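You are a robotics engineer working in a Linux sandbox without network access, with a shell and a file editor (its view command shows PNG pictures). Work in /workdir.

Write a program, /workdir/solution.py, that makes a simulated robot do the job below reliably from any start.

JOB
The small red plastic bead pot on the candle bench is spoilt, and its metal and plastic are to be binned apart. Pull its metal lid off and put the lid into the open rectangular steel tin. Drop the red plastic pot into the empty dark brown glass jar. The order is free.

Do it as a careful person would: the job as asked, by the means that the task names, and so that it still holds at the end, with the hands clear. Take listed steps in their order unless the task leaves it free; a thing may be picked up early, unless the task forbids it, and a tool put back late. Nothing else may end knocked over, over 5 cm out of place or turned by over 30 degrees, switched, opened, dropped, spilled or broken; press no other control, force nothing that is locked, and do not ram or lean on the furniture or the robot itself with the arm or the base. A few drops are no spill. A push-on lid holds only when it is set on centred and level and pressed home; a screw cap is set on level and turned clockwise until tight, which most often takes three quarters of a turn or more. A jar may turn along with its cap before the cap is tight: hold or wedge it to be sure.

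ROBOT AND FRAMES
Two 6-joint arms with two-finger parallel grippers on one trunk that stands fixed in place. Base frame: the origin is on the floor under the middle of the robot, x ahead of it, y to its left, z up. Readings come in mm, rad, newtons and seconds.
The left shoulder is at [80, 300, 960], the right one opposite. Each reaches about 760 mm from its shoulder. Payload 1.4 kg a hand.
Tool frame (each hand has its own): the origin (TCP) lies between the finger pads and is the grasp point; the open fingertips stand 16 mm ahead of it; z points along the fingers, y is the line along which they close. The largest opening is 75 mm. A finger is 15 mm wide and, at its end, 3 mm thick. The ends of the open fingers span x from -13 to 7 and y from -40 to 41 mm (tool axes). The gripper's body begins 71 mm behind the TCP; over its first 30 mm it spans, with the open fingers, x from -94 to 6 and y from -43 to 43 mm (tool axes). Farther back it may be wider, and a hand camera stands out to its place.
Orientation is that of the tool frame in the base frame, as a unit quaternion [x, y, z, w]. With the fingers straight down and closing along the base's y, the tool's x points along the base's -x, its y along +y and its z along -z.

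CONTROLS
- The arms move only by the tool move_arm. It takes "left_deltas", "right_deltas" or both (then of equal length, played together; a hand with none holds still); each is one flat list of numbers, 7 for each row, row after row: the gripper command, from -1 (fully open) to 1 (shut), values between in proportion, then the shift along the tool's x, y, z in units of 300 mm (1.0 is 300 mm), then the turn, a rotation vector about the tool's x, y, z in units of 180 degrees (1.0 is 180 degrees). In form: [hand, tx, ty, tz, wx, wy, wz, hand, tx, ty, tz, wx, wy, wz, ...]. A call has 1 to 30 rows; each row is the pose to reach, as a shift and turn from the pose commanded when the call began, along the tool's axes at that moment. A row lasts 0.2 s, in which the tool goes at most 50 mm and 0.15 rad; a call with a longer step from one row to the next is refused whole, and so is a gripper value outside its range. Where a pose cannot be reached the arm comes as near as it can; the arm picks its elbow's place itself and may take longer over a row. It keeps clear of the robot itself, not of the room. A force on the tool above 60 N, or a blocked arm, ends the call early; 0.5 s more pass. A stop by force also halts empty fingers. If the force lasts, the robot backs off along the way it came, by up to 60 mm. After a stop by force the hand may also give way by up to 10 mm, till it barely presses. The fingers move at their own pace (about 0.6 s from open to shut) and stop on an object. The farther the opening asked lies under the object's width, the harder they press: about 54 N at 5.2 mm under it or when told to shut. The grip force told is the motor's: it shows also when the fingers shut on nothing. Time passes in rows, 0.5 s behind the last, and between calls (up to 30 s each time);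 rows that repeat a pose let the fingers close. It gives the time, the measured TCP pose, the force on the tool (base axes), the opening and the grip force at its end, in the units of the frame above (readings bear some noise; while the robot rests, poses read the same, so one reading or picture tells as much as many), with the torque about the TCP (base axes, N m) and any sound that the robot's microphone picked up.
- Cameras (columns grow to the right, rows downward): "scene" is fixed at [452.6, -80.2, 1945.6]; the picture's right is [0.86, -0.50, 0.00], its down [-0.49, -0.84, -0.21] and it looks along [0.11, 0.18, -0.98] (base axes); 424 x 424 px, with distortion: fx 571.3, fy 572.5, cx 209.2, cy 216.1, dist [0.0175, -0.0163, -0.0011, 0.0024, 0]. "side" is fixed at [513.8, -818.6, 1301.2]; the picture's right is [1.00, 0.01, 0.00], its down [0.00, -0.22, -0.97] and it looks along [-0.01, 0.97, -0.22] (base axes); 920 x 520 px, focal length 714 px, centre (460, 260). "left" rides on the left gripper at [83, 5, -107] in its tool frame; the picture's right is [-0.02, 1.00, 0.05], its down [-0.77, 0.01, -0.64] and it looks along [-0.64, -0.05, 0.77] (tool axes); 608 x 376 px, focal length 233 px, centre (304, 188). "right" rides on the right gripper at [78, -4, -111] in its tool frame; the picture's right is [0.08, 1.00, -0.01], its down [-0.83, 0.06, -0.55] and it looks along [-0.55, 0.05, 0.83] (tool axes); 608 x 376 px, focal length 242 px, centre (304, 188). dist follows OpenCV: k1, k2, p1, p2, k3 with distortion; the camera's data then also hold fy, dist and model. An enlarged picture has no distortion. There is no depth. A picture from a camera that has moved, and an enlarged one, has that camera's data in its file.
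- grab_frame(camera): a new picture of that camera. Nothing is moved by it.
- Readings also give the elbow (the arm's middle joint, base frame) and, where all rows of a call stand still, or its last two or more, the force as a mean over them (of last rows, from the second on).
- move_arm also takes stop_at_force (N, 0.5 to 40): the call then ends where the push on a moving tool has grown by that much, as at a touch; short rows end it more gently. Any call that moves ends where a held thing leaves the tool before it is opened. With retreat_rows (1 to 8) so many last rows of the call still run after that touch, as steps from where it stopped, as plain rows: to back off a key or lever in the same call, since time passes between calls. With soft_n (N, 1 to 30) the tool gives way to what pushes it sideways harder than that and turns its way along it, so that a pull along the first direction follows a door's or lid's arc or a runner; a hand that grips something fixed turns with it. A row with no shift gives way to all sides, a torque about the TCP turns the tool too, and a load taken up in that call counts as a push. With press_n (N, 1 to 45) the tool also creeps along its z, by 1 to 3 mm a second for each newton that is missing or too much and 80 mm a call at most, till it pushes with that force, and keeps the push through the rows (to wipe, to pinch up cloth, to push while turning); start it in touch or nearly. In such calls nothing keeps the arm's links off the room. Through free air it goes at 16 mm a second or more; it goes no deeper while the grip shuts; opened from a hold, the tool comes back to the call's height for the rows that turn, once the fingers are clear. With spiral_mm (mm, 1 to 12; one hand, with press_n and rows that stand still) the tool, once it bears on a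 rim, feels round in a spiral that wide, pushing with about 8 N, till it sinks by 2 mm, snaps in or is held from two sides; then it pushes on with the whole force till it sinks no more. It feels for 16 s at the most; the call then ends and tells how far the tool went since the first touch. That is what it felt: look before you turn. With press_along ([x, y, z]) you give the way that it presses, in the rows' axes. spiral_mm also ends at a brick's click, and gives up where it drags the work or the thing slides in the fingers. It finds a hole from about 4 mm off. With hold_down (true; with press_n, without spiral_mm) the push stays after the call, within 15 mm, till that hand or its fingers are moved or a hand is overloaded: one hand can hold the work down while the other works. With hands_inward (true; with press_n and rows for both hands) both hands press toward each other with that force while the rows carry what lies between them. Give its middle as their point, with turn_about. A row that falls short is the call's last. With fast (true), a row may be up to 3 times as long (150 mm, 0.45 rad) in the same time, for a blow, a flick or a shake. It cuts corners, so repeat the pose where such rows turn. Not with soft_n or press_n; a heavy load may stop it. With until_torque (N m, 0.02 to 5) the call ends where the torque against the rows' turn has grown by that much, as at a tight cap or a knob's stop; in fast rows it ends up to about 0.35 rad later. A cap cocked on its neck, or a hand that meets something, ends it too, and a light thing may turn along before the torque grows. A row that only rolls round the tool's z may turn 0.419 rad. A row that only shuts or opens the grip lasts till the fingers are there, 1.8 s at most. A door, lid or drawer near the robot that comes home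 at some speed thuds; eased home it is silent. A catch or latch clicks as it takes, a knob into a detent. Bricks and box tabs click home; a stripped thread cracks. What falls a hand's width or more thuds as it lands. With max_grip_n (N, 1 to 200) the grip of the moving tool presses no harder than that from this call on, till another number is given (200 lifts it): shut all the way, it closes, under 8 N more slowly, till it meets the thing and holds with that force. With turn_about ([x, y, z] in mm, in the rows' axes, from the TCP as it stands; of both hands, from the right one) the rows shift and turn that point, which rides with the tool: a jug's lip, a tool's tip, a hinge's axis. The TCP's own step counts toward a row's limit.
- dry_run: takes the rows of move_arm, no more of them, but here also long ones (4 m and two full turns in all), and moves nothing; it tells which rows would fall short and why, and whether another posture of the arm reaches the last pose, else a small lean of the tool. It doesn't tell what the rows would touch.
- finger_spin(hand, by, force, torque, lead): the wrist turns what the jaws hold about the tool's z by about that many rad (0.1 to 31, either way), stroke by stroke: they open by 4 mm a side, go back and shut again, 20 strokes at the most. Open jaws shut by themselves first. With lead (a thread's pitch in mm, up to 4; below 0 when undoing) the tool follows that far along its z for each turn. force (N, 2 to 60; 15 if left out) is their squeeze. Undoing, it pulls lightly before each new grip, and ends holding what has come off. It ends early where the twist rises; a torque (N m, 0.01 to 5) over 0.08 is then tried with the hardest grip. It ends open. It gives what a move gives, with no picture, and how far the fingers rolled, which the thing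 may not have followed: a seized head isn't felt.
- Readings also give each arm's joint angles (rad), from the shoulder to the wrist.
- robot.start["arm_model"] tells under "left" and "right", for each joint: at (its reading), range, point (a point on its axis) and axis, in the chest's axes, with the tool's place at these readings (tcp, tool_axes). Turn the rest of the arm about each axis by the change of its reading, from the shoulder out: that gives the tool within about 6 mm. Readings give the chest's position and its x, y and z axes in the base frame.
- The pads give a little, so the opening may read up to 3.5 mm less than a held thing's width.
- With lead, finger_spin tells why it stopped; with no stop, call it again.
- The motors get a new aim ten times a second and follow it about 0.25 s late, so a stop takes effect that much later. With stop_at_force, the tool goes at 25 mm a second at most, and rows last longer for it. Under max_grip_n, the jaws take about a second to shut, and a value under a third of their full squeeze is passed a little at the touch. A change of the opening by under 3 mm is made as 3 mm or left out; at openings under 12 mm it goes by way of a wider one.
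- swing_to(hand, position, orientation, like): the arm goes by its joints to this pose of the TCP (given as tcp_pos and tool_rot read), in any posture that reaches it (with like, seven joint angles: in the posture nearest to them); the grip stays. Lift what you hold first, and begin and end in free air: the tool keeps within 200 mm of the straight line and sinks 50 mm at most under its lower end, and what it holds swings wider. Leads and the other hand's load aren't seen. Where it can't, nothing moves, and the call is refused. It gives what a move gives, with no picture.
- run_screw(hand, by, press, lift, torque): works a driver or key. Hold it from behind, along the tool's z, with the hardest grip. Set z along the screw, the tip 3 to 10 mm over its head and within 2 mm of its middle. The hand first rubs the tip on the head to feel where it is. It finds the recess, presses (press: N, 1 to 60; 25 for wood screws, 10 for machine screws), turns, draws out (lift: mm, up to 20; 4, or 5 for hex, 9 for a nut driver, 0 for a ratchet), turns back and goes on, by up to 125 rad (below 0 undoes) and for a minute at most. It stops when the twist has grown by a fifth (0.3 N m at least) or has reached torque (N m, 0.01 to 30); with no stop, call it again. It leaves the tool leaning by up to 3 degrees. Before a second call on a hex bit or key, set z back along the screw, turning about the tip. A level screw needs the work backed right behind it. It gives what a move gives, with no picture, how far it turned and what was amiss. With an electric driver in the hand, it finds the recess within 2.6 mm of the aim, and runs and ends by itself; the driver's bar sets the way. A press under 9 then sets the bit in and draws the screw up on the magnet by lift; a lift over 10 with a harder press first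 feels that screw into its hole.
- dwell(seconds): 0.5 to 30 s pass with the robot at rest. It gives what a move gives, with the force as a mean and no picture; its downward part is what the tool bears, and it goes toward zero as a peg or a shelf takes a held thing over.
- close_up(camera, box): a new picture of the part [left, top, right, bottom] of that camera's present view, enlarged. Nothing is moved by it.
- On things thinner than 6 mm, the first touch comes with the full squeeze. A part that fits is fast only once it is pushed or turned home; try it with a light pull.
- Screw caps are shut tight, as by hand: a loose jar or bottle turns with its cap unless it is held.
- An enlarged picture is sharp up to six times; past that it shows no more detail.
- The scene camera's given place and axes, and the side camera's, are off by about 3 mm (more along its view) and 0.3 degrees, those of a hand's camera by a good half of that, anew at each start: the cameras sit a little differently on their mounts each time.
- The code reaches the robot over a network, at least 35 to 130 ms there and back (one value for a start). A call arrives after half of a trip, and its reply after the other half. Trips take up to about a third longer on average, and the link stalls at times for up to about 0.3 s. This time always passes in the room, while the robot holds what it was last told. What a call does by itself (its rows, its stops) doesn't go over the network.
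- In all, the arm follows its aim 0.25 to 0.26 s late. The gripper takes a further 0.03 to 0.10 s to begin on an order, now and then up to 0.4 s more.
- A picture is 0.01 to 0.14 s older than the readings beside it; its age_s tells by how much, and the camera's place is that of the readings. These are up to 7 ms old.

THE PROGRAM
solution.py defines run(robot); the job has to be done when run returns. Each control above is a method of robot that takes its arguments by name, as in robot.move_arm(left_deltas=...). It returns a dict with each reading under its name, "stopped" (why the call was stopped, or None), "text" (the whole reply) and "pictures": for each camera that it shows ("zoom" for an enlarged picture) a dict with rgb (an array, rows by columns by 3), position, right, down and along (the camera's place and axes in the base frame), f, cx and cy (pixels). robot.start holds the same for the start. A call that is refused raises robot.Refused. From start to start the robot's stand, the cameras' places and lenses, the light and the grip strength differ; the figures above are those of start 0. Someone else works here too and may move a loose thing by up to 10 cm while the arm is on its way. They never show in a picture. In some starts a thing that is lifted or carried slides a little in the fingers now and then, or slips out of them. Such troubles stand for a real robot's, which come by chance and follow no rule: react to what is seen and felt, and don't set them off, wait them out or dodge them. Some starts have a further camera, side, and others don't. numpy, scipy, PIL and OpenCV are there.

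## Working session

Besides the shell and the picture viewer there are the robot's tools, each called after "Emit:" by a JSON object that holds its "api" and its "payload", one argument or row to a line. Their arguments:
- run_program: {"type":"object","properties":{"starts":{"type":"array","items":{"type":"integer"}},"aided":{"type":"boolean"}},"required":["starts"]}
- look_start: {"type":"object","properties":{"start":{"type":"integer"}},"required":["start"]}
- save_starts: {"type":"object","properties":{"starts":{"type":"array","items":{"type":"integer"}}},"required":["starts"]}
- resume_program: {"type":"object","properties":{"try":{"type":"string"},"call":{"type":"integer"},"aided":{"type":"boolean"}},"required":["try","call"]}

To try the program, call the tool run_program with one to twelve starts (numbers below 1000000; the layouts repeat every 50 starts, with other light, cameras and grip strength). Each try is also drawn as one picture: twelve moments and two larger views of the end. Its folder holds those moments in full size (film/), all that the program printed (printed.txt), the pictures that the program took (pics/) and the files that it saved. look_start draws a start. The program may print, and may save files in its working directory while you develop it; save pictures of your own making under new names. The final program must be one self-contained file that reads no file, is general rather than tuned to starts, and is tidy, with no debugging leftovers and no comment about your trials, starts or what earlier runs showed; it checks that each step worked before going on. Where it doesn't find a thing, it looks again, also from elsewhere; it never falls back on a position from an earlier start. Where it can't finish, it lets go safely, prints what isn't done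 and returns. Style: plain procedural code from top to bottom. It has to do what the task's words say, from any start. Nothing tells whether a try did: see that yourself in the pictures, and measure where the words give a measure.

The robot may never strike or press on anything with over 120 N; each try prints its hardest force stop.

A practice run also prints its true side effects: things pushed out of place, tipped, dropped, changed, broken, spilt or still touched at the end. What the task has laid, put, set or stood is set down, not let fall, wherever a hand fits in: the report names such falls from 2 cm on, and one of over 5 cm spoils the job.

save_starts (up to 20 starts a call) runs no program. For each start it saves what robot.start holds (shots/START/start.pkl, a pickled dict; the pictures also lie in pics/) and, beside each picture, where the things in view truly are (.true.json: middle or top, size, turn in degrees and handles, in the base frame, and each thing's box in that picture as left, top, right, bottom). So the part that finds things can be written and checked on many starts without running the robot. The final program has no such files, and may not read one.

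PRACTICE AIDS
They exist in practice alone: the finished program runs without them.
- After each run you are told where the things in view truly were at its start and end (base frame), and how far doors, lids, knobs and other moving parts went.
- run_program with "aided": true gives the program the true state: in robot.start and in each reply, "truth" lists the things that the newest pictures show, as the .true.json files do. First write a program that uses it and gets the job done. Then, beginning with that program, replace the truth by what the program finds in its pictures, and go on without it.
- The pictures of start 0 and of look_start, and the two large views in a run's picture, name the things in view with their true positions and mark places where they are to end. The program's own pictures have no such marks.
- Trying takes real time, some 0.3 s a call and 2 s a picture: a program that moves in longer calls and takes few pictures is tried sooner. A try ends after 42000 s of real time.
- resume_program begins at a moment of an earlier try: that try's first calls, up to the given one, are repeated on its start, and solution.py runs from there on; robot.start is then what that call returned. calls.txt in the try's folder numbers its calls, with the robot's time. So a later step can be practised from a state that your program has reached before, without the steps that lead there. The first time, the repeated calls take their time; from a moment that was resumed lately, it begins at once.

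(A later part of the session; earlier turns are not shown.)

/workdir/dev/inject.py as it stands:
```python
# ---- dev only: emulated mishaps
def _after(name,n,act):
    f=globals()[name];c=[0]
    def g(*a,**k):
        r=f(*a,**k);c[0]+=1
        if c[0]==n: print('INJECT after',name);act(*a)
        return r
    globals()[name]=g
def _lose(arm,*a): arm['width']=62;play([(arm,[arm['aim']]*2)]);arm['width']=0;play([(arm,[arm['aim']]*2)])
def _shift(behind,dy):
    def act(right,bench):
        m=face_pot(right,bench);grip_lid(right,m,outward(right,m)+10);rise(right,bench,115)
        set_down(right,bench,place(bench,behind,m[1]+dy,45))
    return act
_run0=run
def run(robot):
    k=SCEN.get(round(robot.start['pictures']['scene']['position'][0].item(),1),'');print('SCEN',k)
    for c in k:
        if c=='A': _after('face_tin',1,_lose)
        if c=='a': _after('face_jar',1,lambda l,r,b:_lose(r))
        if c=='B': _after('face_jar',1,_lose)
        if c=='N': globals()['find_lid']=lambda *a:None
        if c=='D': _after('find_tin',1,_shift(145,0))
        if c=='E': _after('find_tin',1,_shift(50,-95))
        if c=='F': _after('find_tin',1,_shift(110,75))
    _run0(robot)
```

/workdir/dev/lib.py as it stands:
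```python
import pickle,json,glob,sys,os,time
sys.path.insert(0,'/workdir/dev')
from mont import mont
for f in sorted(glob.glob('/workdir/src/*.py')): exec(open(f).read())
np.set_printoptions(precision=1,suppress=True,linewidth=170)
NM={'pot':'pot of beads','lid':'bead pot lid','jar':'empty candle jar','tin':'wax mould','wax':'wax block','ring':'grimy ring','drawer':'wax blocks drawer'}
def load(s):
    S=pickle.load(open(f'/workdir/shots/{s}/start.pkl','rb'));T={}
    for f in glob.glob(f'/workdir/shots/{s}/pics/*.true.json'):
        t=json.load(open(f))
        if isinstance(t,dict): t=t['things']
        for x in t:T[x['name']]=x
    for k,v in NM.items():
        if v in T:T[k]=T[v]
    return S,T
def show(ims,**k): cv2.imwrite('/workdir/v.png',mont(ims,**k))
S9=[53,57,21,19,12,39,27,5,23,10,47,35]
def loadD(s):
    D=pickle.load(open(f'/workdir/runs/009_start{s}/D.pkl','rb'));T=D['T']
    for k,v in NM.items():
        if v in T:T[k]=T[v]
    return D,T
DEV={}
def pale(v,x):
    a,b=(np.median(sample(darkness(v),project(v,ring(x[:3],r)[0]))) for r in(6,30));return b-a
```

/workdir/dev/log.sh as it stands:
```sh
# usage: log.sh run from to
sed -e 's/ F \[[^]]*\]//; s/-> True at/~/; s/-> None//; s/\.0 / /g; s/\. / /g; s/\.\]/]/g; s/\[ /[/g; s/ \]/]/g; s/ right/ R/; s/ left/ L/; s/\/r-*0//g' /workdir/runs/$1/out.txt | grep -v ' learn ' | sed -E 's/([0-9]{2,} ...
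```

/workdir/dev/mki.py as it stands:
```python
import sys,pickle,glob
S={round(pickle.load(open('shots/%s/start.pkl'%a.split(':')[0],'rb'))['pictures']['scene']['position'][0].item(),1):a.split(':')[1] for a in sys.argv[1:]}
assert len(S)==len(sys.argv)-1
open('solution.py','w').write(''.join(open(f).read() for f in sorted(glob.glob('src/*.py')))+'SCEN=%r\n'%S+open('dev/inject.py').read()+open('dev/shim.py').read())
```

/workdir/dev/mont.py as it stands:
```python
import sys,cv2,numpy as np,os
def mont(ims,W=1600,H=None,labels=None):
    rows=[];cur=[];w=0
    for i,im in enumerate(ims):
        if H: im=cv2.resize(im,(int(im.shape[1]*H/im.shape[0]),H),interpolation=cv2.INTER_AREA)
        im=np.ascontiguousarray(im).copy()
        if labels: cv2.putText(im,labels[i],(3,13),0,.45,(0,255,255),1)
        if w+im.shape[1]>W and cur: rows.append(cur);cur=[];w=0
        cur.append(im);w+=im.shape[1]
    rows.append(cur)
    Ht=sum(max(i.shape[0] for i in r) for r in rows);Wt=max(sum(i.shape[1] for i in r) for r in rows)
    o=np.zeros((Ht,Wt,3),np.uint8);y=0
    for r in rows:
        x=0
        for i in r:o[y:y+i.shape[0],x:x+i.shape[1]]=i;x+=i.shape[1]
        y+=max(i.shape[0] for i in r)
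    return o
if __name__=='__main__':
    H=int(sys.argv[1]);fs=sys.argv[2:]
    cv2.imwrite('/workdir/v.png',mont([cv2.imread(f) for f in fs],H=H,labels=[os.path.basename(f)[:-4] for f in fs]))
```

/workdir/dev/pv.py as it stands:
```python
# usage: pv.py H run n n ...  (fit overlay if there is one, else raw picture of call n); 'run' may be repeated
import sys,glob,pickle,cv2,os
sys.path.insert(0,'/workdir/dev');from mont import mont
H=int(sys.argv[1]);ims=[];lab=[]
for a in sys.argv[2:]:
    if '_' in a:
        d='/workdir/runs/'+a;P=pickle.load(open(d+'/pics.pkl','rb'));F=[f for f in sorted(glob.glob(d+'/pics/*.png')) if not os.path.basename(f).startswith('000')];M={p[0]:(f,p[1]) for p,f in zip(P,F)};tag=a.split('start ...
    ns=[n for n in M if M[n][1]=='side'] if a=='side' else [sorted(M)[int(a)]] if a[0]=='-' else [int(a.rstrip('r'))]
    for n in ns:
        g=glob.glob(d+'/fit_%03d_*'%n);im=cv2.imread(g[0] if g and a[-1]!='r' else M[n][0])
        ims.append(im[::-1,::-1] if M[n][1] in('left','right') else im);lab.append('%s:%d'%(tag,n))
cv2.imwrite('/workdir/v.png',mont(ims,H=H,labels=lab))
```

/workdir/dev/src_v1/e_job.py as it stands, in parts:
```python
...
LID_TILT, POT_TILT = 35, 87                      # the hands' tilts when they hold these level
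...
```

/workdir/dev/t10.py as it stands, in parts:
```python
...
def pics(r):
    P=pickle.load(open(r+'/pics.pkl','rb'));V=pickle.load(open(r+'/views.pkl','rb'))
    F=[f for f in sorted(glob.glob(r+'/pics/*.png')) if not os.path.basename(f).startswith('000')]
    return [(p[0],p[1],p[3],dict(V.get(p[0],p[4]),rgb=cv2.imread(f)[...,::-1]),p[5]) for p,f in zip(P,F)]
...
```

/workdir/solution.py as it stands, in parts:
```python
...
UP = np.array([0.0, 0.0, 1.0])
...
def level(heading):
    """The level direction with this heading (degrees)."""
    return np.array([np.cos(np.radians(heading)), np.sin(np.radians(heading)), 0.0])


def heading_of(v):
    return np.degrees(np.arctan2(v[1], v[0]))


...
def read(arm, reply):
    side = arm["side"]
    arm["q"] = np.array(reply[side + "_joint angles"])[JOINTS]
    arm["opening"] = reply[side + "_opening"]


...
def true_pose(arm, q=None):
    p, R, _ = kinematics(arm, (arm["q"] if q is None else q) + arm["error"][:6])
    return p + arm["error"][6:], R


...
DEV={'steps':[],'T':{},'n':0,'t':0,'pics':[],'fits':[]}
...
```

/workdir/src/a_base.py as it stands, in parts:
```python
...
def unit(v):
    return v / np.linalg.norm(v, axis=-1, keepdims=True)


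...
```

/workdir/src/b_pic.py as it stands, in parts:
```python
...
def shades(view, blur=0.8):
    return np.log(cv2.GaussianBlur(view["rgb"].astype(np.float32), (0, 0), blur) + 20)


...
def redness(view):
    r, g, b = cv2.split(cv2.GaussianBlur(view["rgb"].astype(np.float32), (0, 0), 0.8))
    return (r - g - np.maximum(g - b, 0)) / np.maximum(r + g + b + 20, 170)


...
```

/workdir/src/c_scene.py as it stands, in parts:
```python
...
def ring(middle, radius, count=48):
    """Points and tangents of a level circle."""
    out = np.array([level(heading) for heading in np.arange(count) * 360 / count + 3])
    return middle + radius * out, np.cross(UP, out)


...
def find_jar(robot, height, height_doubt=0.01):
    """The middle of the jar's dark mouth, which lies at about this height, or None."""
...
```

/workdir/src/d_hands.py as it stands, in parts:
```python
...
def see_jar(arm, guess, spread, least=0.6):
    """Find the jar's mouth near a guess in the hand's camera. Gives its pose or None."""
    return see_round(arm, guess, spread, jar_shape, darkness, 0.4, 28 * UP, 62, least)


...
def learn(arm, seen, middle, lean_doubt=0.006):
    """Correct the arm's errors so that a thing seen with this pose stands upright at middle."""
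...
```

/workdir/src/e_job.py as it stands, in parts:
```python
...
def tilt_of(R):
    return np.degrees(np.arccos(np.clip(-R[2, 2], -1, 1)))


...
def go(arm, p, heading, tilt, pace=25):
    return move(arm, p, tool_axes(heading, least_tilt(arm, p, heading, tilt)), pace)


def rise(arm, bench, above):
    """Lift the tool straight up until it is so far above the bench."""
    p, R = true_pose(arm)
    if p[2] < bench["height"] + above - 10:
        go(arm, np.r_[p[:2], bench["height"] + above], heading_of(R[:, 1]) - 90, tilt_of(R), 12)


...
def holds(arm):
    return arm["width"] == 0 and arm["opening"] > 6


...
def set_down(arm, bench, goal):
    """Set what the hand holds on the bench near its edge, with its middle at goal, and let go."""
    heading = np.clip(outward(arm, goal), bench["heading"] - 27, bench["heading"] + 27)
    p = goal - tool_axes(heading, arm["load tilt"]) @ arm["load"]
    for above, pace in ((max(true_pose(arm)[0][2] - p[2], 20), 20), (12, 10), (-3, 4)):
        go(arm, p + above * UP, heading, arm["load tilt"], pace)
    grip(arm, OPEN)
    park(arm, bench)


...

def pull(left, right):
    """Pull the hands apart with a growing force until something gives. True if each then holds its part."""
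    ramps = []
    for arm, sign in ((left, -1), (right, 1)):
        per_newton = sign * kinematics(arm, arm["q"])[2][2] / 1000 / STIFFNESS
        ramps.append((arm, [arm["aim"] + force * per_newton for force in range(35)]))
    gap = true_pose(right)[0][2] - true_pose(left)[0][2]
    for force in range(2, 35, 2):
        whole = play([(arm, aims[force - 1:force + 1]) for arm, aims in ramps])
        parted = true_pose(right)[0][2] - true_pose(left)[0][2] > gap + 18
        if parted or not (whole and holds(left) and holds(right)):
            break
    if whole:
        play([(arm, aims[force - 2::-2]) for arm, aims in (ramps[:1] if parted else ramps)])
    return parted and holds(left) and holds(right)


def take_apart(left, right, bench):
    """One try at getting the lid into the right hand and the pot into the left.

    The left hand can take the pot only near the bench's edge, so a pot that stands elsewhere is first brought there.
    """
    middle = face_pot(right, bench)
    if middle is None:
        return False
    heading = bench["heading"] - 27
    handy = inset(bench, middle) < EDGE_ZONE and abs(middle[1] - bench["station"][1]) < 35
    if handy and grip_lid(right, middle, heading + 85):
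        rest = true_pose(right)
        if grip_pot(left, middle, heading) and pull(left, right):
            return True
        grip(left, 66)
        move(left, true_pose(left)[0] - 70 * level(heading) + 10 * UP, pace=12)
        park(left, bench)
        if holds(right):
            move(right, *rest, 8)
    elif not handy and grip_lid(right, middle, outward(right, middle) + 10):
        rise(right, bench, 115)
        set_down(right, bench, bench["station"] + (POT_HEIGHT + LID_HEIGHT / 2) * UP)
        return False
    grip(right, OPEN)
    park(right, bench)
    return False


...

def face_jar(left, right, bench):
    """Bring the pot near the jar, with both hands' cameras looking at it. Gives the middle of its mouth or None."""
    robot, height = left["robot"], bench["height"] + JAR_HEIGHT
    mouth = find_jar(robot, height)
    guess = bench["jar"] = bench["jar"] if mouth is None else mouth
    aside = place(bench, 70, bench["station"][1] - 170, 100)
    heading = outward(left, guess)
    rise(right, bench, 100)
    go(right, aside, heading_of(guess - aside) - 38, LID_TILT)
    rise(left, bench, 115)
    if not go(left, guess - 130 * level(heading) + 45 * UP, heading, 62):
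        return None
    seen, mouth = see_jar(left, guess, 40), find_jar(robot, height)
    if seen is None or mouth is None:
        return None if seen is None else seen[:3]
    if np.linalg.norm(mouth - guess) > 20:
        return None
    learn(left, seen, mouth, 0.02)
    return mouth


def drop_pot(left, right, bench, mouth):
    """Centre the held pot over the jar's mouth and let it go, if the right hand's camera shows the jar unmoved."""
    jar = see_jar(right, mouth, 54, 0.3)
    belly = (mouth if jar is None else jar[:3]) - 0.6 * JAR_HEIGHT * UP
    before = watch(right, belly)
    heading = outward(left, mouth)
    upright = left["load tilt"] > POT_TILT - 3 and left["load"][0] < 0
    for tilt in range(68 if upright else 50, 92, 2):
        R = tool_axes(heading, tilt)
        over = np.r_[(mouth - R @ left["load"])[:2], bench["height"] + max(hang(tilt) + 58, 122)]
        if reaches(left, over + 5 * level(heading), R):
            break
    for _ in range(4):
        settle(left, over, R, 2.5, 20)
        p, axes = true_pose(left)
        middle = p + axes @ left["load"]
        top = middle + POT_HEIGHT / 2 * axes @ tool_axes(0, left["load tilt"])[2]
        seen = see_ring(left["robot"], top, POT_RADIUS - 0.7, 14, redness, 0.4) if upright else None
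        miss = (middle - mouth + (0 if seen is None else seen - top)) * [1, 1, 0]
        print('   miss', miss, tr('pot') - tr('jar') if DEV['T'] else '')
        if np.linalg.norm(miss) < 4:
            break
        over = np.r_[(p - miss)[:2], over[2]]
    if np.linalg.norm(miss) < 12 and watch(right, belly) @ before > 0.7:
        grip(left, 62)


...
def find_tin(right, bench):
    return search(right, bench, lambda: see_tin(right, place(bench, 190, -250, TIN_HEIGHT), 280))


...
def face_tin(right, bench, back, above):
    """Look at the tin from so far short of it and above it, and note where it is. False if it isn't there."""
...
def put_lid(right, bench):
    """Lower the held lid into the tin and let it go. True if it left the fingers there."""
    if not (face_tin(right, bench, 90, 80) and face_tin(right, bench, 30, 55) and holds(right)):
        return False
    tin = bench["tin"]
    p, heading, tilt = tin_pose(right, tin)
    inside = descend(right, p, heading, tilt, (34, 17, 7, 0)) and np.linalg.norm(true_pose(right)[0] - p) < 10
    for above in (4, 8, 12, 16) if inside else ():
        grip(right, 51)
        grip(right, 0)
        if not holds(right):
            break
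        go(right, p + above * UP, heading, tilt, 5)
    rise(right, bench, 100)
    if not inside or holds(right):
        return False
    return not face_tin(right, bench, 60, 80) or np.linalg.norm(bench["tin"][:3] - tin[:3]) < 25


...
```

```bash
cd /workdir && cp -r src dev/src_v3 && python - <<'E'
import re
def rep(s,a,b):
    assert s.count(a)==1,(a,s.count(a));return s.replace(a,b)
s=open('src/e_job.py').read()
s=rep(s,'''    """Lift the tool straight up until it is so far above the bench."""
    p, R = true_pose(arm)
    if p[2] < bench["height"] + above - 10:
        go(arm, np.r_[p[:2], bench["height"] + above], heading_of(R[:, 1]) - 90, tilt_of(R), 12)
''','''    """Lift the tool straight up until it is so far above the bench, also if it loses its load on the way."""
    for _ in range(2):
        p, R = true_pose(arm)
        if p[2] < bench["height"] + above - 10:
            go(arm, np.r_[p[:2], bench["height"] + above], heading_of(R[:, 1]) - 90, tilt_of(R), 12)
''')
s=rep(s,'''        go(arm, p + above * UP, heading, arm["load tilt"], pace)
''','''        if holds(arm):
            go(arm, p + above * UP, heading, arm["load tilt"], pace)
''')
s=rep(s,'def pull(left, right):','def pull(left, right, bench):')
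s=rep(s,'and pull(left, right):','and pull(left, right, bench):')
s=rep(s,'''    return parted and holds(left) and holds(right)
''','''    if parted:
        rise(right, bench, 110)
    return true_pose(right)[0][2] - true_pose(left)[0][2] > gap + 32 and holds(left) and holds(right)
''')
a=s.index('    rise(right, bench, 100)\n    go(right, aside');b=s.index('def drop_pot')
s=s[:a]+'''    go(right, aside, heading_of(guess - aside) - 38, LID_TILT)
    rise(left, bench, 115)
    if not (holds(left) and go(left, guess - 130 * level(heading) + 45 * UP, heading, 62)):
        return None
    mouth = find_jar(robot, height)
    if mouth is None:
        return jar_by_hand(left, bench)
    seen = see_jar(left, mouth, 40) if np.linalg.norm(mouth - guess) < 20 else None
    if seen is None:
        return None
    learn(left, seen, mouth, 0.02)
    return mouth


'''+s[b:]
s=rep(s,'def face_jar(','''def jar_by_hand(left, bench):
    """Look for the jar with the left hand's camera alone. Gives the middle of its mouth if the hand is facing it."""
    guess = bench["jar"]
    for near in [guess, *ring(guess, 70, 6)[0]]:
        seen = see_jar(left, near, 40)
        if seen is not None:
            bench["jar"] = seen[:3]
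            return seen[:3] if np.linalg.norm(seen[:3] - guess) < 40 else None
    return None


def face_jar(''')
s=rep(s,'''    return not face_tin(right, bench, 60, 80) or np.linalg.norm(bench["tin"][:3] - tin[:3]) < 25
''','''    if not face_tin(right, bench, 60, 80):
        bench["tin"] = find_tin(right, bench)
    return bench["tin"] is not None and np.linalg.norm(bench["tin"][:2] - tin[:2]) < 30
''')
s=rep(s,'True if it left the fingers there."""','True if it left the fingers and the tin is still there."""')
s=re.sub(r"\n *print\('   miss'.*","",s)
open('src/e_job.py','w').write(s)
for f in('src/c_scene.py','src/d_hands.py'):
    s=open(f).read();s=re.sub(r"\n *DEV\[.*","",s);open(f,'w').write(s)
s=open('dev/inject.py').read()
s=rep(s,"        if c=='D'","""        if c=='T': _after('face_jar',1,lambda l,r,b:b['tin'].__iadd__([-40,85,0,0,0,0]))
        if c=='J': _after('take_apart',1,lambda l,r,b:(b['jar'].__iadd__([-60,70,0]),globals().__setitem__('find_jar',lambda *a:None)))
        if c=='D'""");open('dev/inject.py','w').write(s)
E
grep -n "DEV\|tr(" src/*.py; sed -n '/^def face_jar/,/^def pot_on/p' src/e_job.py; python dev/mki.py 9:T 10:J 19:TJ 39:B 53:A 57:a; grep ^SCEN solution.py
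```

```text
def face_jar(left, right, bench):
    """Bring the pot near the jar, with both hands' cameras looking at it. Gives the middle of its mouth or None."""
    robot, height = left["robot"], bench["height"] + JAR_HEIGHT
    mouth = find_jar(robot, height)
    guess = bench["jar"] = bench["jar"] if mouth is None else mouth
    aside = place(bench, 70, bench["station"][1] - 170, 100)
    heading = outward(left, guess)
    go(right, aside, heading_of(guess - aside) - 38, LID_TILT)
    rise(left, bench, 115)
    if not (holds(left) and go(left, guess - 130 * level(heading) + 45 * UP, heading, 62)):
        return None
    mouth = find_jar(robot, height)
    if mouth is None:
        return jar_by_hand(left, bench)
    seen = see_jar(left, mouth, 40) if np.linalg.norm(mouth - guess) < 20 else None
    if seen is None:
        return None
    learn(left, seen, mouth, 0.02)
    return mouth


def drop_pot(left, right, bench, mouth):
    """Centre the held pot over the jar's mouth and let it go, if the right hand's camera shows the jar unmoved."""
    jar = see_jar(right, mouth, 54, 0.3)
    belly = (mouth if jar is None else jar[:3]) - 0.6 * JAR_HEIGHT * UP
    before = watch(right, belly)
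    heading = outward(left, mouth)
    upright = left["load tilt"] > POT_TILT - 3 and left["load"][0] < 0
    for tilt in range(68 if upright else 50, 92, 2):
        R = tool_axes(heading, tilt)
        over = np.r_[(mouth - R @ left["load"])[:2], bench["height"] + max(hang(tilt) + 58, 122)]
        if reaches(left, over + 5 * level(heading), R):
            break
    for _ in range(4):
        settle(left, over, R, 2.5, 20)
        p, axes = true_pose(left)
        middle = p + axes @ left["load"]
        top = middle + POT_HEIGHT / 2 * axes @ tool_axes(0, left["load tilt"])[2]
        seen = see_ring(left["robot"], top, POT_RADIUS - 0.7, 14, redness, 0.4) if upright else None
        miss = (middle - mouth + (0 if seen is None else seen - top)) * [1, 1, 0]
        if np.linalg.norm(miss) < 4:
            break
        over = np.r_[(p - miss)[:2], over[2]]
    if np.linalg.norm(miss) < 12 and watch(right, belly) @ before > 0.7:
        grip(left, 62)


def pot_on_sight_line(arm, bench, guess):
SCEN={159.2: 'T', 227.5: 'J', 502.1: 'TJ', 259.0: 'B', 674.0: 'A', 666.0: 'a'}
```

```bash
cd /workdir && cat > dev/t15.py <<'E'
exec(open('dev/lib.py').read())
o=[]
for r in sorted(glob.glob('runs/'+sys.argv[1]+'_start*')):
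    P=pickle.load(open(r+'/pics.pkl','rb'));F=[f for f in sorted(glob.glob(r+'/pics/*.png')) if not os.path.basename(f).startswith('000')]
    W=[{'rgb':cv2.imread(f)[...,::-1]} for p,f in zip(P,F) if p[3]=='watch']
    W=[unit(np.clip(shades(c, 3) - shades(c, 12), -0.08, 0.08).ravel()) for c in W]
    o+=[(round(float(a@b),2),r[5:]) for a,b in zip(W[::2],W[1::2])]
print(len(o),sorted(o)[:8])
E
python dev/t15.py '01[5-9]'; python dev/t15.py 020
```

```text
33 [(0.93, '016_start14'), (0.93, '017_start35'), (0.93, '018_start14'), (0.93, '019_start4'), (0.93, '019_start7'), (0.94, '017_start47'), (0.94, '018_start4'), (0.94, '018_start7')]
6 [(0.94, '020_start56'), (0.95, '020_start15'), (0.95, '020_start17'), (0.95, '020_start25'), (0.95, '020_start41'), (0.95, '020_start45')]
```

Emit:
{"api": "run_program", "payload": {
  "starts": [9,10,19,39,53,57],
  "aided": true
}}

```text
start 9: the program ran to its end; ended at 118 s after 108 calls; force stops 0; side effects: none; picture: runs/021_start9/film.png
truly, at the start (base frame, mm): pot of beads middle [555.0, -118.0, 911.0], turned 11.0 degrees; empty candle jar middle [752.0, 19.0, 929.0], turned -17.0 degrees; wax block middle [588.0, 180.0, 912.0], turned -93.0 degrees; bead pot lid middle [555.0, -118.0, 936.0], turned 11.0 degrees; grimy ring middle [593.0, -464.0, 893.0], turned -52.0 degrees; wax mould middle [674.0, -280.0, 916.0], turned 15.0 degrees; wax blocks drawer middle [677.0, -101.0, 675.0], slid to 0.0 (shut 0.0, open 400.0); wicks drawer middle [717.0, 434.0, 675.0], slid to 0.0 (shut 0.0, open 400.0); wax melter tap middle [788.0, 395.0, 1074.0], turned to 0.0 degrees (shut 0.0, open 90.0)
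truly, at the end (base frame, mm): pot of beads middle [736.0, 24.0, 918.0], turned 64.0 degrees; empty candle jar middle [746.0, 22.0, 929.0], turned -17.0 degrees; wax block middle [588.0, 180.0, 912.0], turned -93.0 degrees; grimy ring middle [593.0, -464.0, 893.0], turned -52.0 degrees; bead pot lid middle [664.0, -283.0, 900.0], turned -25.0 degrees; wax mould middle [673.0, -281.0, 916.0], turned 16.0 degrees; wax melter tap middle [788.0, 395.0, 1074.0], turned to 0.0 degrees (shut 0.0, open 90.0); wax melter temperature dial middle [836.0, 360.0, 981.0], turned to 0.0 degrees (shut 0.0, open 180.0); ultrasonic cleaner start key middle [776.0, -518.0, 923.0], slid to -0.0 (shut 0.0, open 2.0); wicks drawer middle [717.0, 434.0, 675.0], slid to 0.0 (shut 0.0, open 400.0); wax melter middle [880.0, 416.0, 1026.0], turned -94.0 degrees
truly, parts that move: wax blocks drawer slides from 0 (shut) to 400 (open) mm: 0 at the start, 0 to 0 on the way, 0 at the end; wicks drawer slides from 0 (shut) to 400 (open) mm: 0 at the start, 0 to 0 on the way, 0 at the end; wax melter tap turns from 0 (shut) to 90 (open) degrees: 0 at the start, 0 to 0 on the way, 0 at the end; ultrasonic cleaner start key slides from 0 (shut) to 2 (open) mm: -0 at the start, -0 to -0 on the way, -0 at the end; wax melter temperature dial turns from 0 (shut) to 180 (open) degrees: 0 at the start, 0 to 0 on the way, 0 at the end; scent oils drawer slides from 0 (shut) to 400 (open) mm: 0 at the start, 0 to 0 on the way, 0 at the end
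face_tin! put_lid! Done: the lid is in the tin and the pot is in the jar.

start 10: the program ran to its end; ended at 103 s after 97 calls; force stops 0; side effects: none; picture: runs/021_start10/film.png
truly, at the start (base frame, mm): pot of beads middle [519.0, -155.0, 916.0], turned 14.0 degrees; empty candle jar middle [721.0, 11.0, 934.0], turned 13.0 degrees; bead pot lid middle [519.0, -155.0, 941.0], turned 14.0 degrees; wax mould middle [637.0, -307.0, 921.0], turned 8.0 degrees; wax block middle [612.0, 183.0, 917.0], turned -123.0 degrees; grimy ring middle [582.0, -504.0, 898.0], turned 48.0 degrees; wax blocks drawer middle [646.0, -123.0, 680.0], slid to 0.0 (shut 0.0, open 400.0); wicks drawer middle [700.0, 411.0, 680.0], slid to 0.0 (shut 0.0, open 400.0); wax melter tap middle [770.0, 371.0, 1079.0], turned to 0.0 degrees (shut 0.0, open 90.0); wax melter temperature dial middle [817.0, 334.0, 986.0], turned to 0.0 degrees (shut 0.0, open 180.0)
truly, at the end (base frame, mm): pot of beads middle [708.0, 9.0, 923.0], turned 101.0 degrees; empty candle jar middle [721.0, 10.0, 934.0], turned 13.0 degrees; wax block middle [612.0, 183.0, 917.0], turned -123.0 degrees; wax mould middle [636.0, -308.0, 921.0], turned 8.0 degrees; bead pot lid middle [642.0, -307.0, 905.0], turned -29.0 degrees; grimy ring middle [582.0, -504.0, 898.0], turned 48.0 degrees; wax melter tap middle [770.0, 371.0, 1079.0], turned to 0.0 degrees (shut 0.0, open 90.0); wax melter temperature dial middle [817.0, 334.0, 986.0], turned to 0.0 degrees (shut 0.0, open 180.0); wicks drawer middle [700.0, 411.0, 680.0], slid to 0.0 (shut 0.0, open 400.0); ultrasonic cleaner start key middle [736.0, -542.0, 928.0], slid to -0.0 (shut 0.0, open 2.0); wax melter middle [863.0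, 390.0, 1031.0], turned -96.0 degrees
truly, parts that move: wax blocks drawer slides from 0 (shut) to 400 (open) mm: 0 at the start, 0 to 0 on the way, 0 at the end; wicks drawer slides from 0 (shut) to 400 (open) mm: 0 at the start, 0 to 0 on the way, 0 at the end; wax melter tap turns from 0 (shut) to 90 (open) degrees: 0 at the start, 0 to 0 on the way, 0 at the end; wax melter temperature dial turns from 0 (shut) to 180 (open) degrees: 0 at the start, 0 to 0 on the way, 0 at the end; ultrasonic cleaner start key slides from 0 (shut) to 2 (open) mm: -0 at the start, -0 to -0 on the way, -0 at the end; wax melter lid turns from 0 (shut) to 100 (open) degrees: -0 at the start, -0 to -0 on the way, -0 at the end; scent oils drawer slides from 0 (shut) to 400 (open) mm: 0 at the start, 0 to 0 on the way, 0 at the end
face_jar! Done: the lid is in the tin and the pot is in the jar.

start 19: the program ran to its end; ended at 118 s after 117 calls; force stops 0; side effects: none; picture: runs/021_start19/film.png
truly, at the start (base frame, mm): pot of beads middle [542.0, -84.0, 923.0], turned -4.0 degrees; empty candle jar middle [716.0, 119.0, 941.0], turned 21.0 degrees; grimy ring middle [616.0, -289.0, 906.0], turned -52.0 degrees; wax block middle [617.0, 242.0, 925.0], turned -117.0 degrees; bead pot lid middle [542.0, -84.0, 948.0], turned -4.0 degrees; wax mould middle [709.0, -177.0, 928.0], turned -8.0 degrees; wicks drawer middle [607.0, 512.0, 687.0], slid to 0.0 (shut 0.0, open 400.0); wax melter temperature dial middle [737.0, 460.0, 993.0], turned to 0.0 degrees (shut 0.0, open 180.0); wax melter tap middle [684.0, 486.0, 1086.0], turned to 0.0 degrees (shut 0.0, open 90.0); wax blocks drawer middle [662.0, -22.0, 687.0], slid to 0.0 (shut 0.0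, open 400.0)
truly, at the end (base frame, mm): pot of beads middle [716.0, 130.0, 929.0], turned -42.0 degrees; empty candle jar middle [722.0, 124.0, 941.0], turned 24.0 degrees; grimy ring middle [616.0, -289.0, 906.0], turned -52.0 degrees; wax block middle [617.0, 242.0, 925.0], turned -117.0 degrees; bead pot lid middle [701.0, -176.0, 912.0], turned -74.0 degrees; wax mould middle [707.0, -177.0, 928.0], turned -8.0 degrees; wax melter tap middle [684.0, 486.0, 1086.0], turned to 0.0 degrees (shut 0.0, open 90.0); wax melter temperature dial middle [737.0, 460.0, 993.0], turned to 0.0 degrees (shut 0.0, open 180.0); ultrasonic cleaner start key middle [834.0, -415.0, 935.0], slid to -0.0 (shut 0.0, open 2.0); wicks drawer middle [607.0, 512.0, 687.0], slid to 0.0 (shut 0.0, open 400.0); tarnished bangle middle [672.0, -713.0, 908.0], turned 6.0 degrees
truly, parts that move: wicks drawer slides from 0 (shut) to 400 (open) mm: 0 at the start, 0 to 0 on the way, 0 at the end; wax melter temperature dial turns from 0 (shut) to 180 (open) degrees: 0 at the start, 0 to 0 on the way, 0 at the end; wax melter tap turns from 0 (shut) to 90 (open) degrees: 0 at the start, 0 to 0 on the way, 0 at the end; wax blocks drawer slides from 0 (shut) to 400 (open) mm: 0 at the start, 0 to 0 on the way, 0 at the end; ultrasonic cleaner start key slides from 0 (shut) to 2 (open) mm: -0 at the start, -0 to -0 on the way, -0 at the end; wax melter lid turns from 0 (shut) to 100 (open) degrees: -0 at the start, -0 to -0 on the way, -0 at the end
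face_jar! face_jar! face_tin! put_lid! Done: the lid is in the tin and the pot is in the jar.

start 39: the program ran to its end; ended at 128 s after 128 calls; force stops 0; side effects: none; picture: runs/021_start39/film.png
truly, at the start (base frame, mm): pot of beads middle [539.0, -211.0, 915.0], turned -6.0 degrees; empty candle jar middle [728.0, -65.0, 933.0], turned -10.0 degrees; bead pot lid middle [539.0, -211.0, 940.0], turned -6.0 degrees; grimy ring middle [532.0, -493.0, 897.0], turned 15.0 degrees; wax mould middle [674.0, -336.0, 920.0], turned -6.0 degrees; wax blocks drawer middle [664.0, -194.0, 679.0], slid to 0.0 (shut 0.0, open 400.0); wax block middle [685.0, 62.0, 916.0], turned -38.0 degrees; wicks drawer middle [729.0, 338.0, 679.0], slid to 0.0 (shut 0.0, open 400.0); wax melter tap middle [798.0, 297.0, 1078.0], turned to 0.0 degrees (shut 0.0, open 90.0)
truly, at the end (base frame, mm): pot of beads middle [736.0, -73.0, 921.0], turned 109.0 degrees; empty candle jar middle [729.0, -64.0, 933.0], turned -8.0 degrees; grimy ring middle [532.0, -493.0, 897.0], turned 15.0 degrees; bead pot lid middle [654.0, -335.0, 904.0], turned -63.0 degrees; wax mould middle [674.0, -337.0, 920.0], turned -6.0 degrees; wax melter tap middle [798.0, 297.0, 1078.0], turned to 0.0 degrees (shut 0.0, open 90.0); wax block middle [685.0, 62.0, 916.0], turned -38.0 degrees; wax melter temperature dial middle [844.0, 259.0, 985.0], turned to 0.0 degrees (shut 0.0, open 180.0); wicks drawer middle [729.0, 338.0, 679.0], slid to 0.0 (shut 0.0, open 400.0); wax blocks drawer middle [664.0, -194.0, 679.0], slid to 0.0 (shut 0.0, open 400.0); wax melter middle [891.0, 314.0, 1030.0], turned -97.0 degrees; ultrasonic cleaner start key middle [745.0, -615.0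, 927.0], slid to -0.0 (shut 0.0, open 2.0)
truly, parts that move: wax blocks drawer slides from 0 (shut) to 400 (open) mm: 0 at the start, 0 to 0 on the way, 0 at the end; wicks drawer slides from 0 (shut) to 400 (open) mm: 0 at the start, 0 to 0 on the way, 0 at the end; wax melter tap turns from 0 (shut) to 90 (open) degrees: 0 at the start, 0 to 0 on the way, 0 at the end; ultrasonic cleaner start key slides from 0 (shut) to 2 (open) mm: -0 at the start, -0 to -0 on the way, -0 at the end; wax melter temperature dial turns from 0 (shut) to 180 (open) degrees: 0 at the start, 0 to 0 on the way, 0 at the end; wax melter lid turns from 0 (shut) to 100 (open) degrees: -0 at the start, -0 to -0 on the way, -0 at the end
face_jar! pot_in_jar! pot_in_jar! pick_up Done: the lid is in the tin and the pot is in the jar.

start 53: the program ran to its end; ended at 124 s after 123 calls; force stops 0; side effects: none; picture: runs/021_start53/film.png
truly, at the start (base frame, mm): pot of beads middle [540.0, -160.0, 918.0], turned -7.0 degrees; empty candle jar middle [715.0, 6.0, 936.0], turned -16.0 degrees; bead pot lid middle [540.0, -160.0, 943.0], turned -7.0 degrees; wax block middle [574.0, 175.0, 920.0], turned -103.0 degrees; grimy ring middle [555.0, -456.0, 900.0], turned 44.0 degrees; wax mould middle [703.0, -282.0, 923.0], turned -1.0 degrees; wicks drawer middle [648.0, 417.0, 682.0], slid to 0.0 (shut 0.0, open 400.0); wax blocks drawer middle [655.0, -120.0, 682.0], slid to 0.0 (shut 0.0, open 400.0); wax melter tap middle [722.0, 385.0, 1081.0], turned to 0.0 degrees (shut 0.0, open 90.0); wax melter temperature dial middle [773.0, 354.0, 988.0], turned to 0.0 degrees (shut 0.0, open 180.0)
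truly, at the end (base frame, mm): pot of beads middle [702.0, 13.0, 924.0], turned -3.0 degrees; empty candle jar middle [709.0, 8.0, 936.0], turned -15.0 degrees; grimy ring middle [555.0, -456.0, 900.0], turned 44.0 degrees; wax block middle [574.0, 175.0, 920.0], turned -103.0 degrees; bead pot lid middle [688.0, -280.0, 907.0], turned -65.0 degrees; wax mould middle [705.0, -282.0, 923.0], turned -2.0 degrees; wax melter tap middle [722.0, 385.0, 1081.0], turned to 0.0 degrees (shut 0.0, open 90.0); wax melter temperature dial middle [773.0, 354.0, 988.0], turned to 0.0 degrees (shut 0.0, open 180.0); ultrasonic cleaner start key middle [791.0, -526.0, 930.0], slid to -0.0 (shut 0.0, open 2.0); wax melter middle [812.0, 414.0, 1033.0], turned -89.0 degrees
truly, parts that move: wicks drawer slides from 0 (shut) to 400 (open) mm: 0 at the start, 0 to 0 on the way, 0 at the end; wax blocks drawer slides from 0 (shut) to 400 (open) mm: 0 at the start, 0 to 0 on the way, 0 at the end; wax melter tap turns from 0 (shut) to 90 (open) degrees: 0 at the start, 0 to 0 on the way, 0 at the end; wax melter temperature dial turns from 0 (shut) to 180 (open) degrees: 0 at the start, 0 to 0 on the way, 0 at the end; ultrasonic cleaner start key slides from 0 (shut) to 2 (open) mm: -0 at the start, -0 to -0 on the way, -0 at the end
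put_lid! pick_up Done: the lid is in the tin and the pot is in the jar.

start 57: the program ran to its end; ended at 117 s after 124 calls; force stops 0; side effects: none; picture: runs/021_start57/film.png
truly, at the start (base frame, mm): pot of beads middle [511.0, -96.0, 912.0], turned 4.0 degrees; empty candle jar middle [670.0, 76.0, 930.0], turned 6.0 degrees; wax block middle [612.0, 222.0, 913.0], turned -81.0 degrees; bead pot lid middle [511.0, -96.0, 937.0], turned 4.0 degrees; wax mould middle [675.0, -224.0, 917.0], turned 21.0 degrees; wicks drawer middle [609.0, 475.0, 676.0], slid to 0.0 (shut 0.0, open 400.0); wax blocks drawer middle [630.0, -61.0, 676.0], slid to 0.0 (shut 0.0, open 400.0); ultrasonic cleaner start key middle [777.0, -464.0, 924.0], slid to -0.0 (shut 0.0, open 2.0); scent oils drawer middle [651.0, -598.0, 676.0], slid to 0.0 (shut 0.0, open 400.0)
truly, at the end (base frame, mm): pot of beads middle [664.0, 72.0, 918.0], turned -62.0 degrees; empty candle jar middle [674.0, 71.0, 930.0], turned 6.0 degrees; grimy ring middle [641.0, -353.0, 894.0], turned -30.0 degrees; wax block middle [612.0, 222.0, 913.0], turned -81.0 degrees; bead pot lid middle [651.0, -227.0, 901.0], turned -8.0 degrees; wax mould middle [672.0, -222.0, 917.0], turned 19.0 degrees; wax melter temperature dial middle [736.0, 415.0, 982.0], turned to 0.0 degrees (shut 0.0, open 180.0); ultrasonic cleaner start key middle [777.0, -464.0, 924.0], slid to -0.0 (shut 0.0, open 2.0)
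truly, parts that move: wicks drawer slides from 0 (shut) to 400 (open) mm: 0 at the start, 0 to 0 on the way, 0 at the end; wax blocks drawer slides from 0 (shut) to 400 (open) mm: 0 at the start, 0 to 0 on the way, 0 at the end; ultrasonic cleaner start key slides from 0 (shut) to 2 (open) mm: -0 at the start, -0 to -0 on the way, -0 at the end; scent oils drawer slides from 0 (shut) to 400 (open) mm: 0 at the start, 0 to 0 on the way, 0 at the end; wax melter tap turns from 0 (shut) to 90 (open) degrees: 0 at the start, 0 to 0 on the way, 0 at the end; wax melter temperature dial turns from 0 (shut) to 180 (open) degrees: 0 at the start, 0 to 0 on the way, 0 at the end
pick_up Done: the lid is in the tin and the pot is in the jar.
```

```bash
cd /workdir && sh dev/log.sh 021_start19 | grep -E "see_jar|face_jar" | cut -c1-110; echo; sh dev/log.sh 021_start39 48 72 | grep -E "see_jar|face_jar|see_ring|INJ|move L|!!" | cut -c1-120
```

```text
59 t59 see_jar L [656 191 971] 40  None
61 t59 see_jar L [726 194 971] 40  None
62 t59 see_jar L [688 253 971] 40  None
63 t59 see_jar L [618 249 971] 40  None
65 t59 see_jar L [586 187 971] 40 -> [621 145 982 -0.8 2.8] None
65 t59 face_jar L R {}  
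INJECT after face_jar
70 t65 see_jar L [621 145 982] 40  None
72 t65 see_jar L [691 149 982] 40 -> [715 115 969 1.7 -0.9] None
72 t65 face_jar L R {}  
77 t70 see_jar L [715 115 969] 40 -> [714 114 972 1.2 -0.4] None
77 t70 face_jar L R {} -> [714 114 972] 
79 t70 see_jar R [714 114 972] 54 0.30 -> [731 150 953 2.6 5.2] None

48 t42 move L [533 -208 899] h-34/t87 8 ~ [-0.5 -0.3 -1.4] h-34/t87 open 66.0
   !! 51 heard: pop
57 t50 see_ring  [729 -66 965] 32.00 20  0.55 0.01 -> [729 -67 965] None
59 t55 move L [535 -209 1003] h-34/t87 12 ~ [-0.3 0.9 -13] h-34/t85/r1 open 42.8
60 t56 move L [534 -208 1003] h-34/t85 12 ~ [-0.6 1.9 -10] h-34/t84/r1 open 42.8
61 t59 move L [615 -4.8 1010] h-29/t62 25 ~ [0.4 2.3 -5.5] h-29/t61 open 42.8
63 t59 see_ring  [729 -66 965] 32.00 20  0.55 0.01 -> [729 -67 965] None
65 t59 see_jar L [729 -67 965] 40  None
65 t59 face_jar L R {}  
INJECT after face_jar
68 t65 move L [578 28 1023] h-28/t62 25 ~ [-0.4 -0.6 5.7] h-28/t63 open 0.0
69 t68 move L [504 330 1008] h-0/t35 25 ~ [3.3 0 0.7] h-0/t36 open 0.0
71 t68 see_ring  [729 -66 965] 32.00 20  0.55 0.01 -> [729 -67 965] None
```

```bash
cd /workdir && python dev/pv.py 300 021_start19 64 65 021_start39 64 65; grep -h "see_jar left" runs/01[4-9]*/out.txt runs/020*/out.txt | awk '{print $(NF-1),$NF}' | tr -d '(),' | sort -k2 | head -12 | tr '\n' ';'; echo;  grep -h "see_jar left" runs/01[4-9]*/out.txt runs/020*/out.txt | awk '{print $(NF-1),$NF}' | tr -d '(),' | sort | head -6 | tr '\n' ';'; echo; grep -h "see_jar right" runs/01[4-9]*/out.txt runs/020*/out.txt | awk '{print $(NF-1),$NF}' | tr -d '(),' | sort | head -6 | tr '\n' ';'
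```

```text
0.92 0.67;0.99 0.67;1.00 0.70;0.94 0.78;0.96 0.78;1.00 0.84;0.95 0.88;1.00 0.88;0.98 0.89;1.00 0.89;1.00 0.89;0.97 0.91;
0.92 0.67;0.94 0.78;0.95 0.88;0.96 0.78;0.97 0.91;0.98 0.89;
0.78 0.59;0.80 0.67;0.80 0.69;0.82 0.55;0.82 0.58;0.82 0.59;
```

View /workdir/v.png

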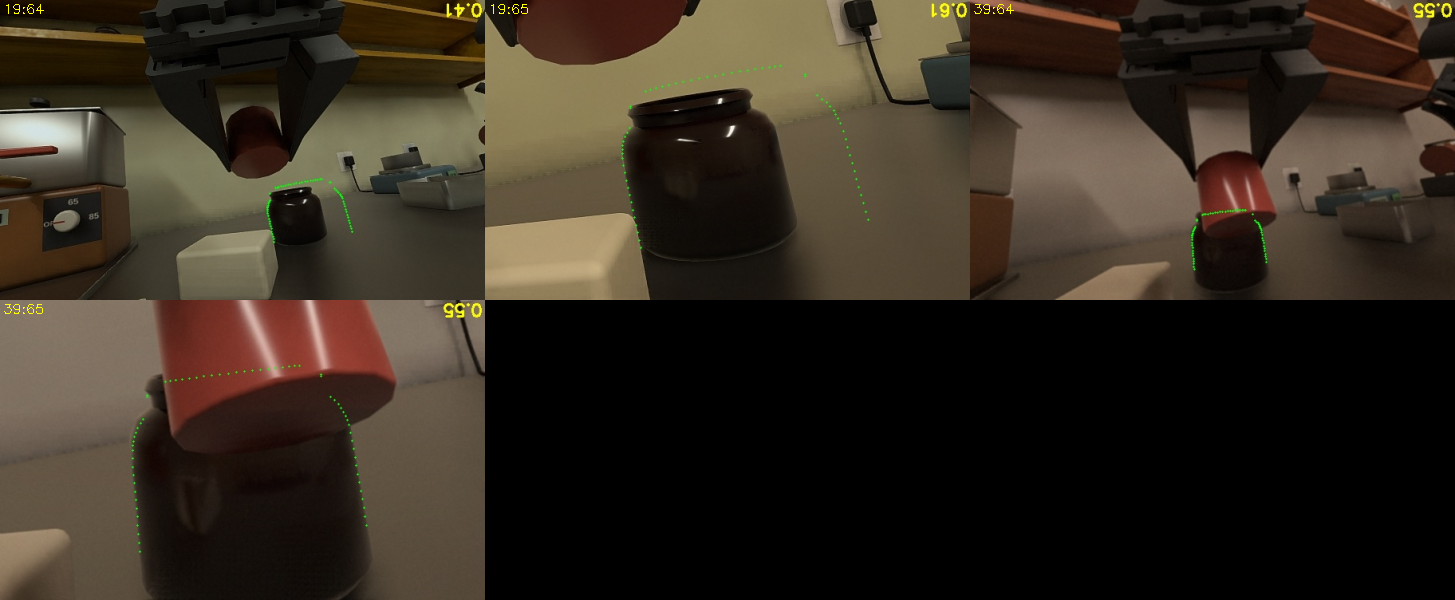

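```bash
cd /workdir && sh dev/log.sh 021_start39 47 58 | cut -c1-130 | grep -E "grip L|grip R|pull|move R"; cat > dev/t16.py <<'E'
exec(open('dev/lib.py').read())
# the pot's true place relative to the left camera at the jar look, corrected by the jar's true place
for r in sorted(glob.glob('runs/01[2-9]_start*')+glob.glob('runs/02*_start*')):
    try: P=pickle.load(open(r+'/pics.pkl','rb'));V=pickle.load(open(r+'/views.pkl','rb'))
    except Exception: continue
    L=[l.split() for l in open(r+'/out.txt') if ' see_jar left' in l]
    if not L: continue
    n=int(L[0][0])-1
    F=[f for f in sorted(glob.glob(r+'/pics/*.png')) if not os.path.basename(f).startswith('000')]
    for p,f in zip(P,F):
        if p[0]==n and p[1]=='left':
            v=dict(p[4],rgb=cv2.imread(f)[...,::-1]);m=(redness(v)>0.12)[:,250:360].sum(1)>8
            ims=globals().setdefault('ims',[]);ims.append(cv2.imread(f)[::-1,::-1][90:376,215:400]);globals().setdefault('lab',[]).append(r[6:8]+':'+r[14:])
show(ims,H=160,W=1500,labels=lab);print(len(ims))
E
python dev/t16.py
```

```text
50 t44 grip L 0  at [534 -208 897] h-34/t87 open 42 pot [-11 1.3 9.1] lid [-36 1.4 7.6]
55 t50 move R [546 -214 998] h51/t37 12 ~ [1 0.2 -1.4] h51/t37 open 44.9
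55 t50 pull L R {} -> True 
58 t53 move R [536 -390 988] h21/t35 25 ~ [2.4 -3.1 2.5] h21/t35 open 44.9
59
```

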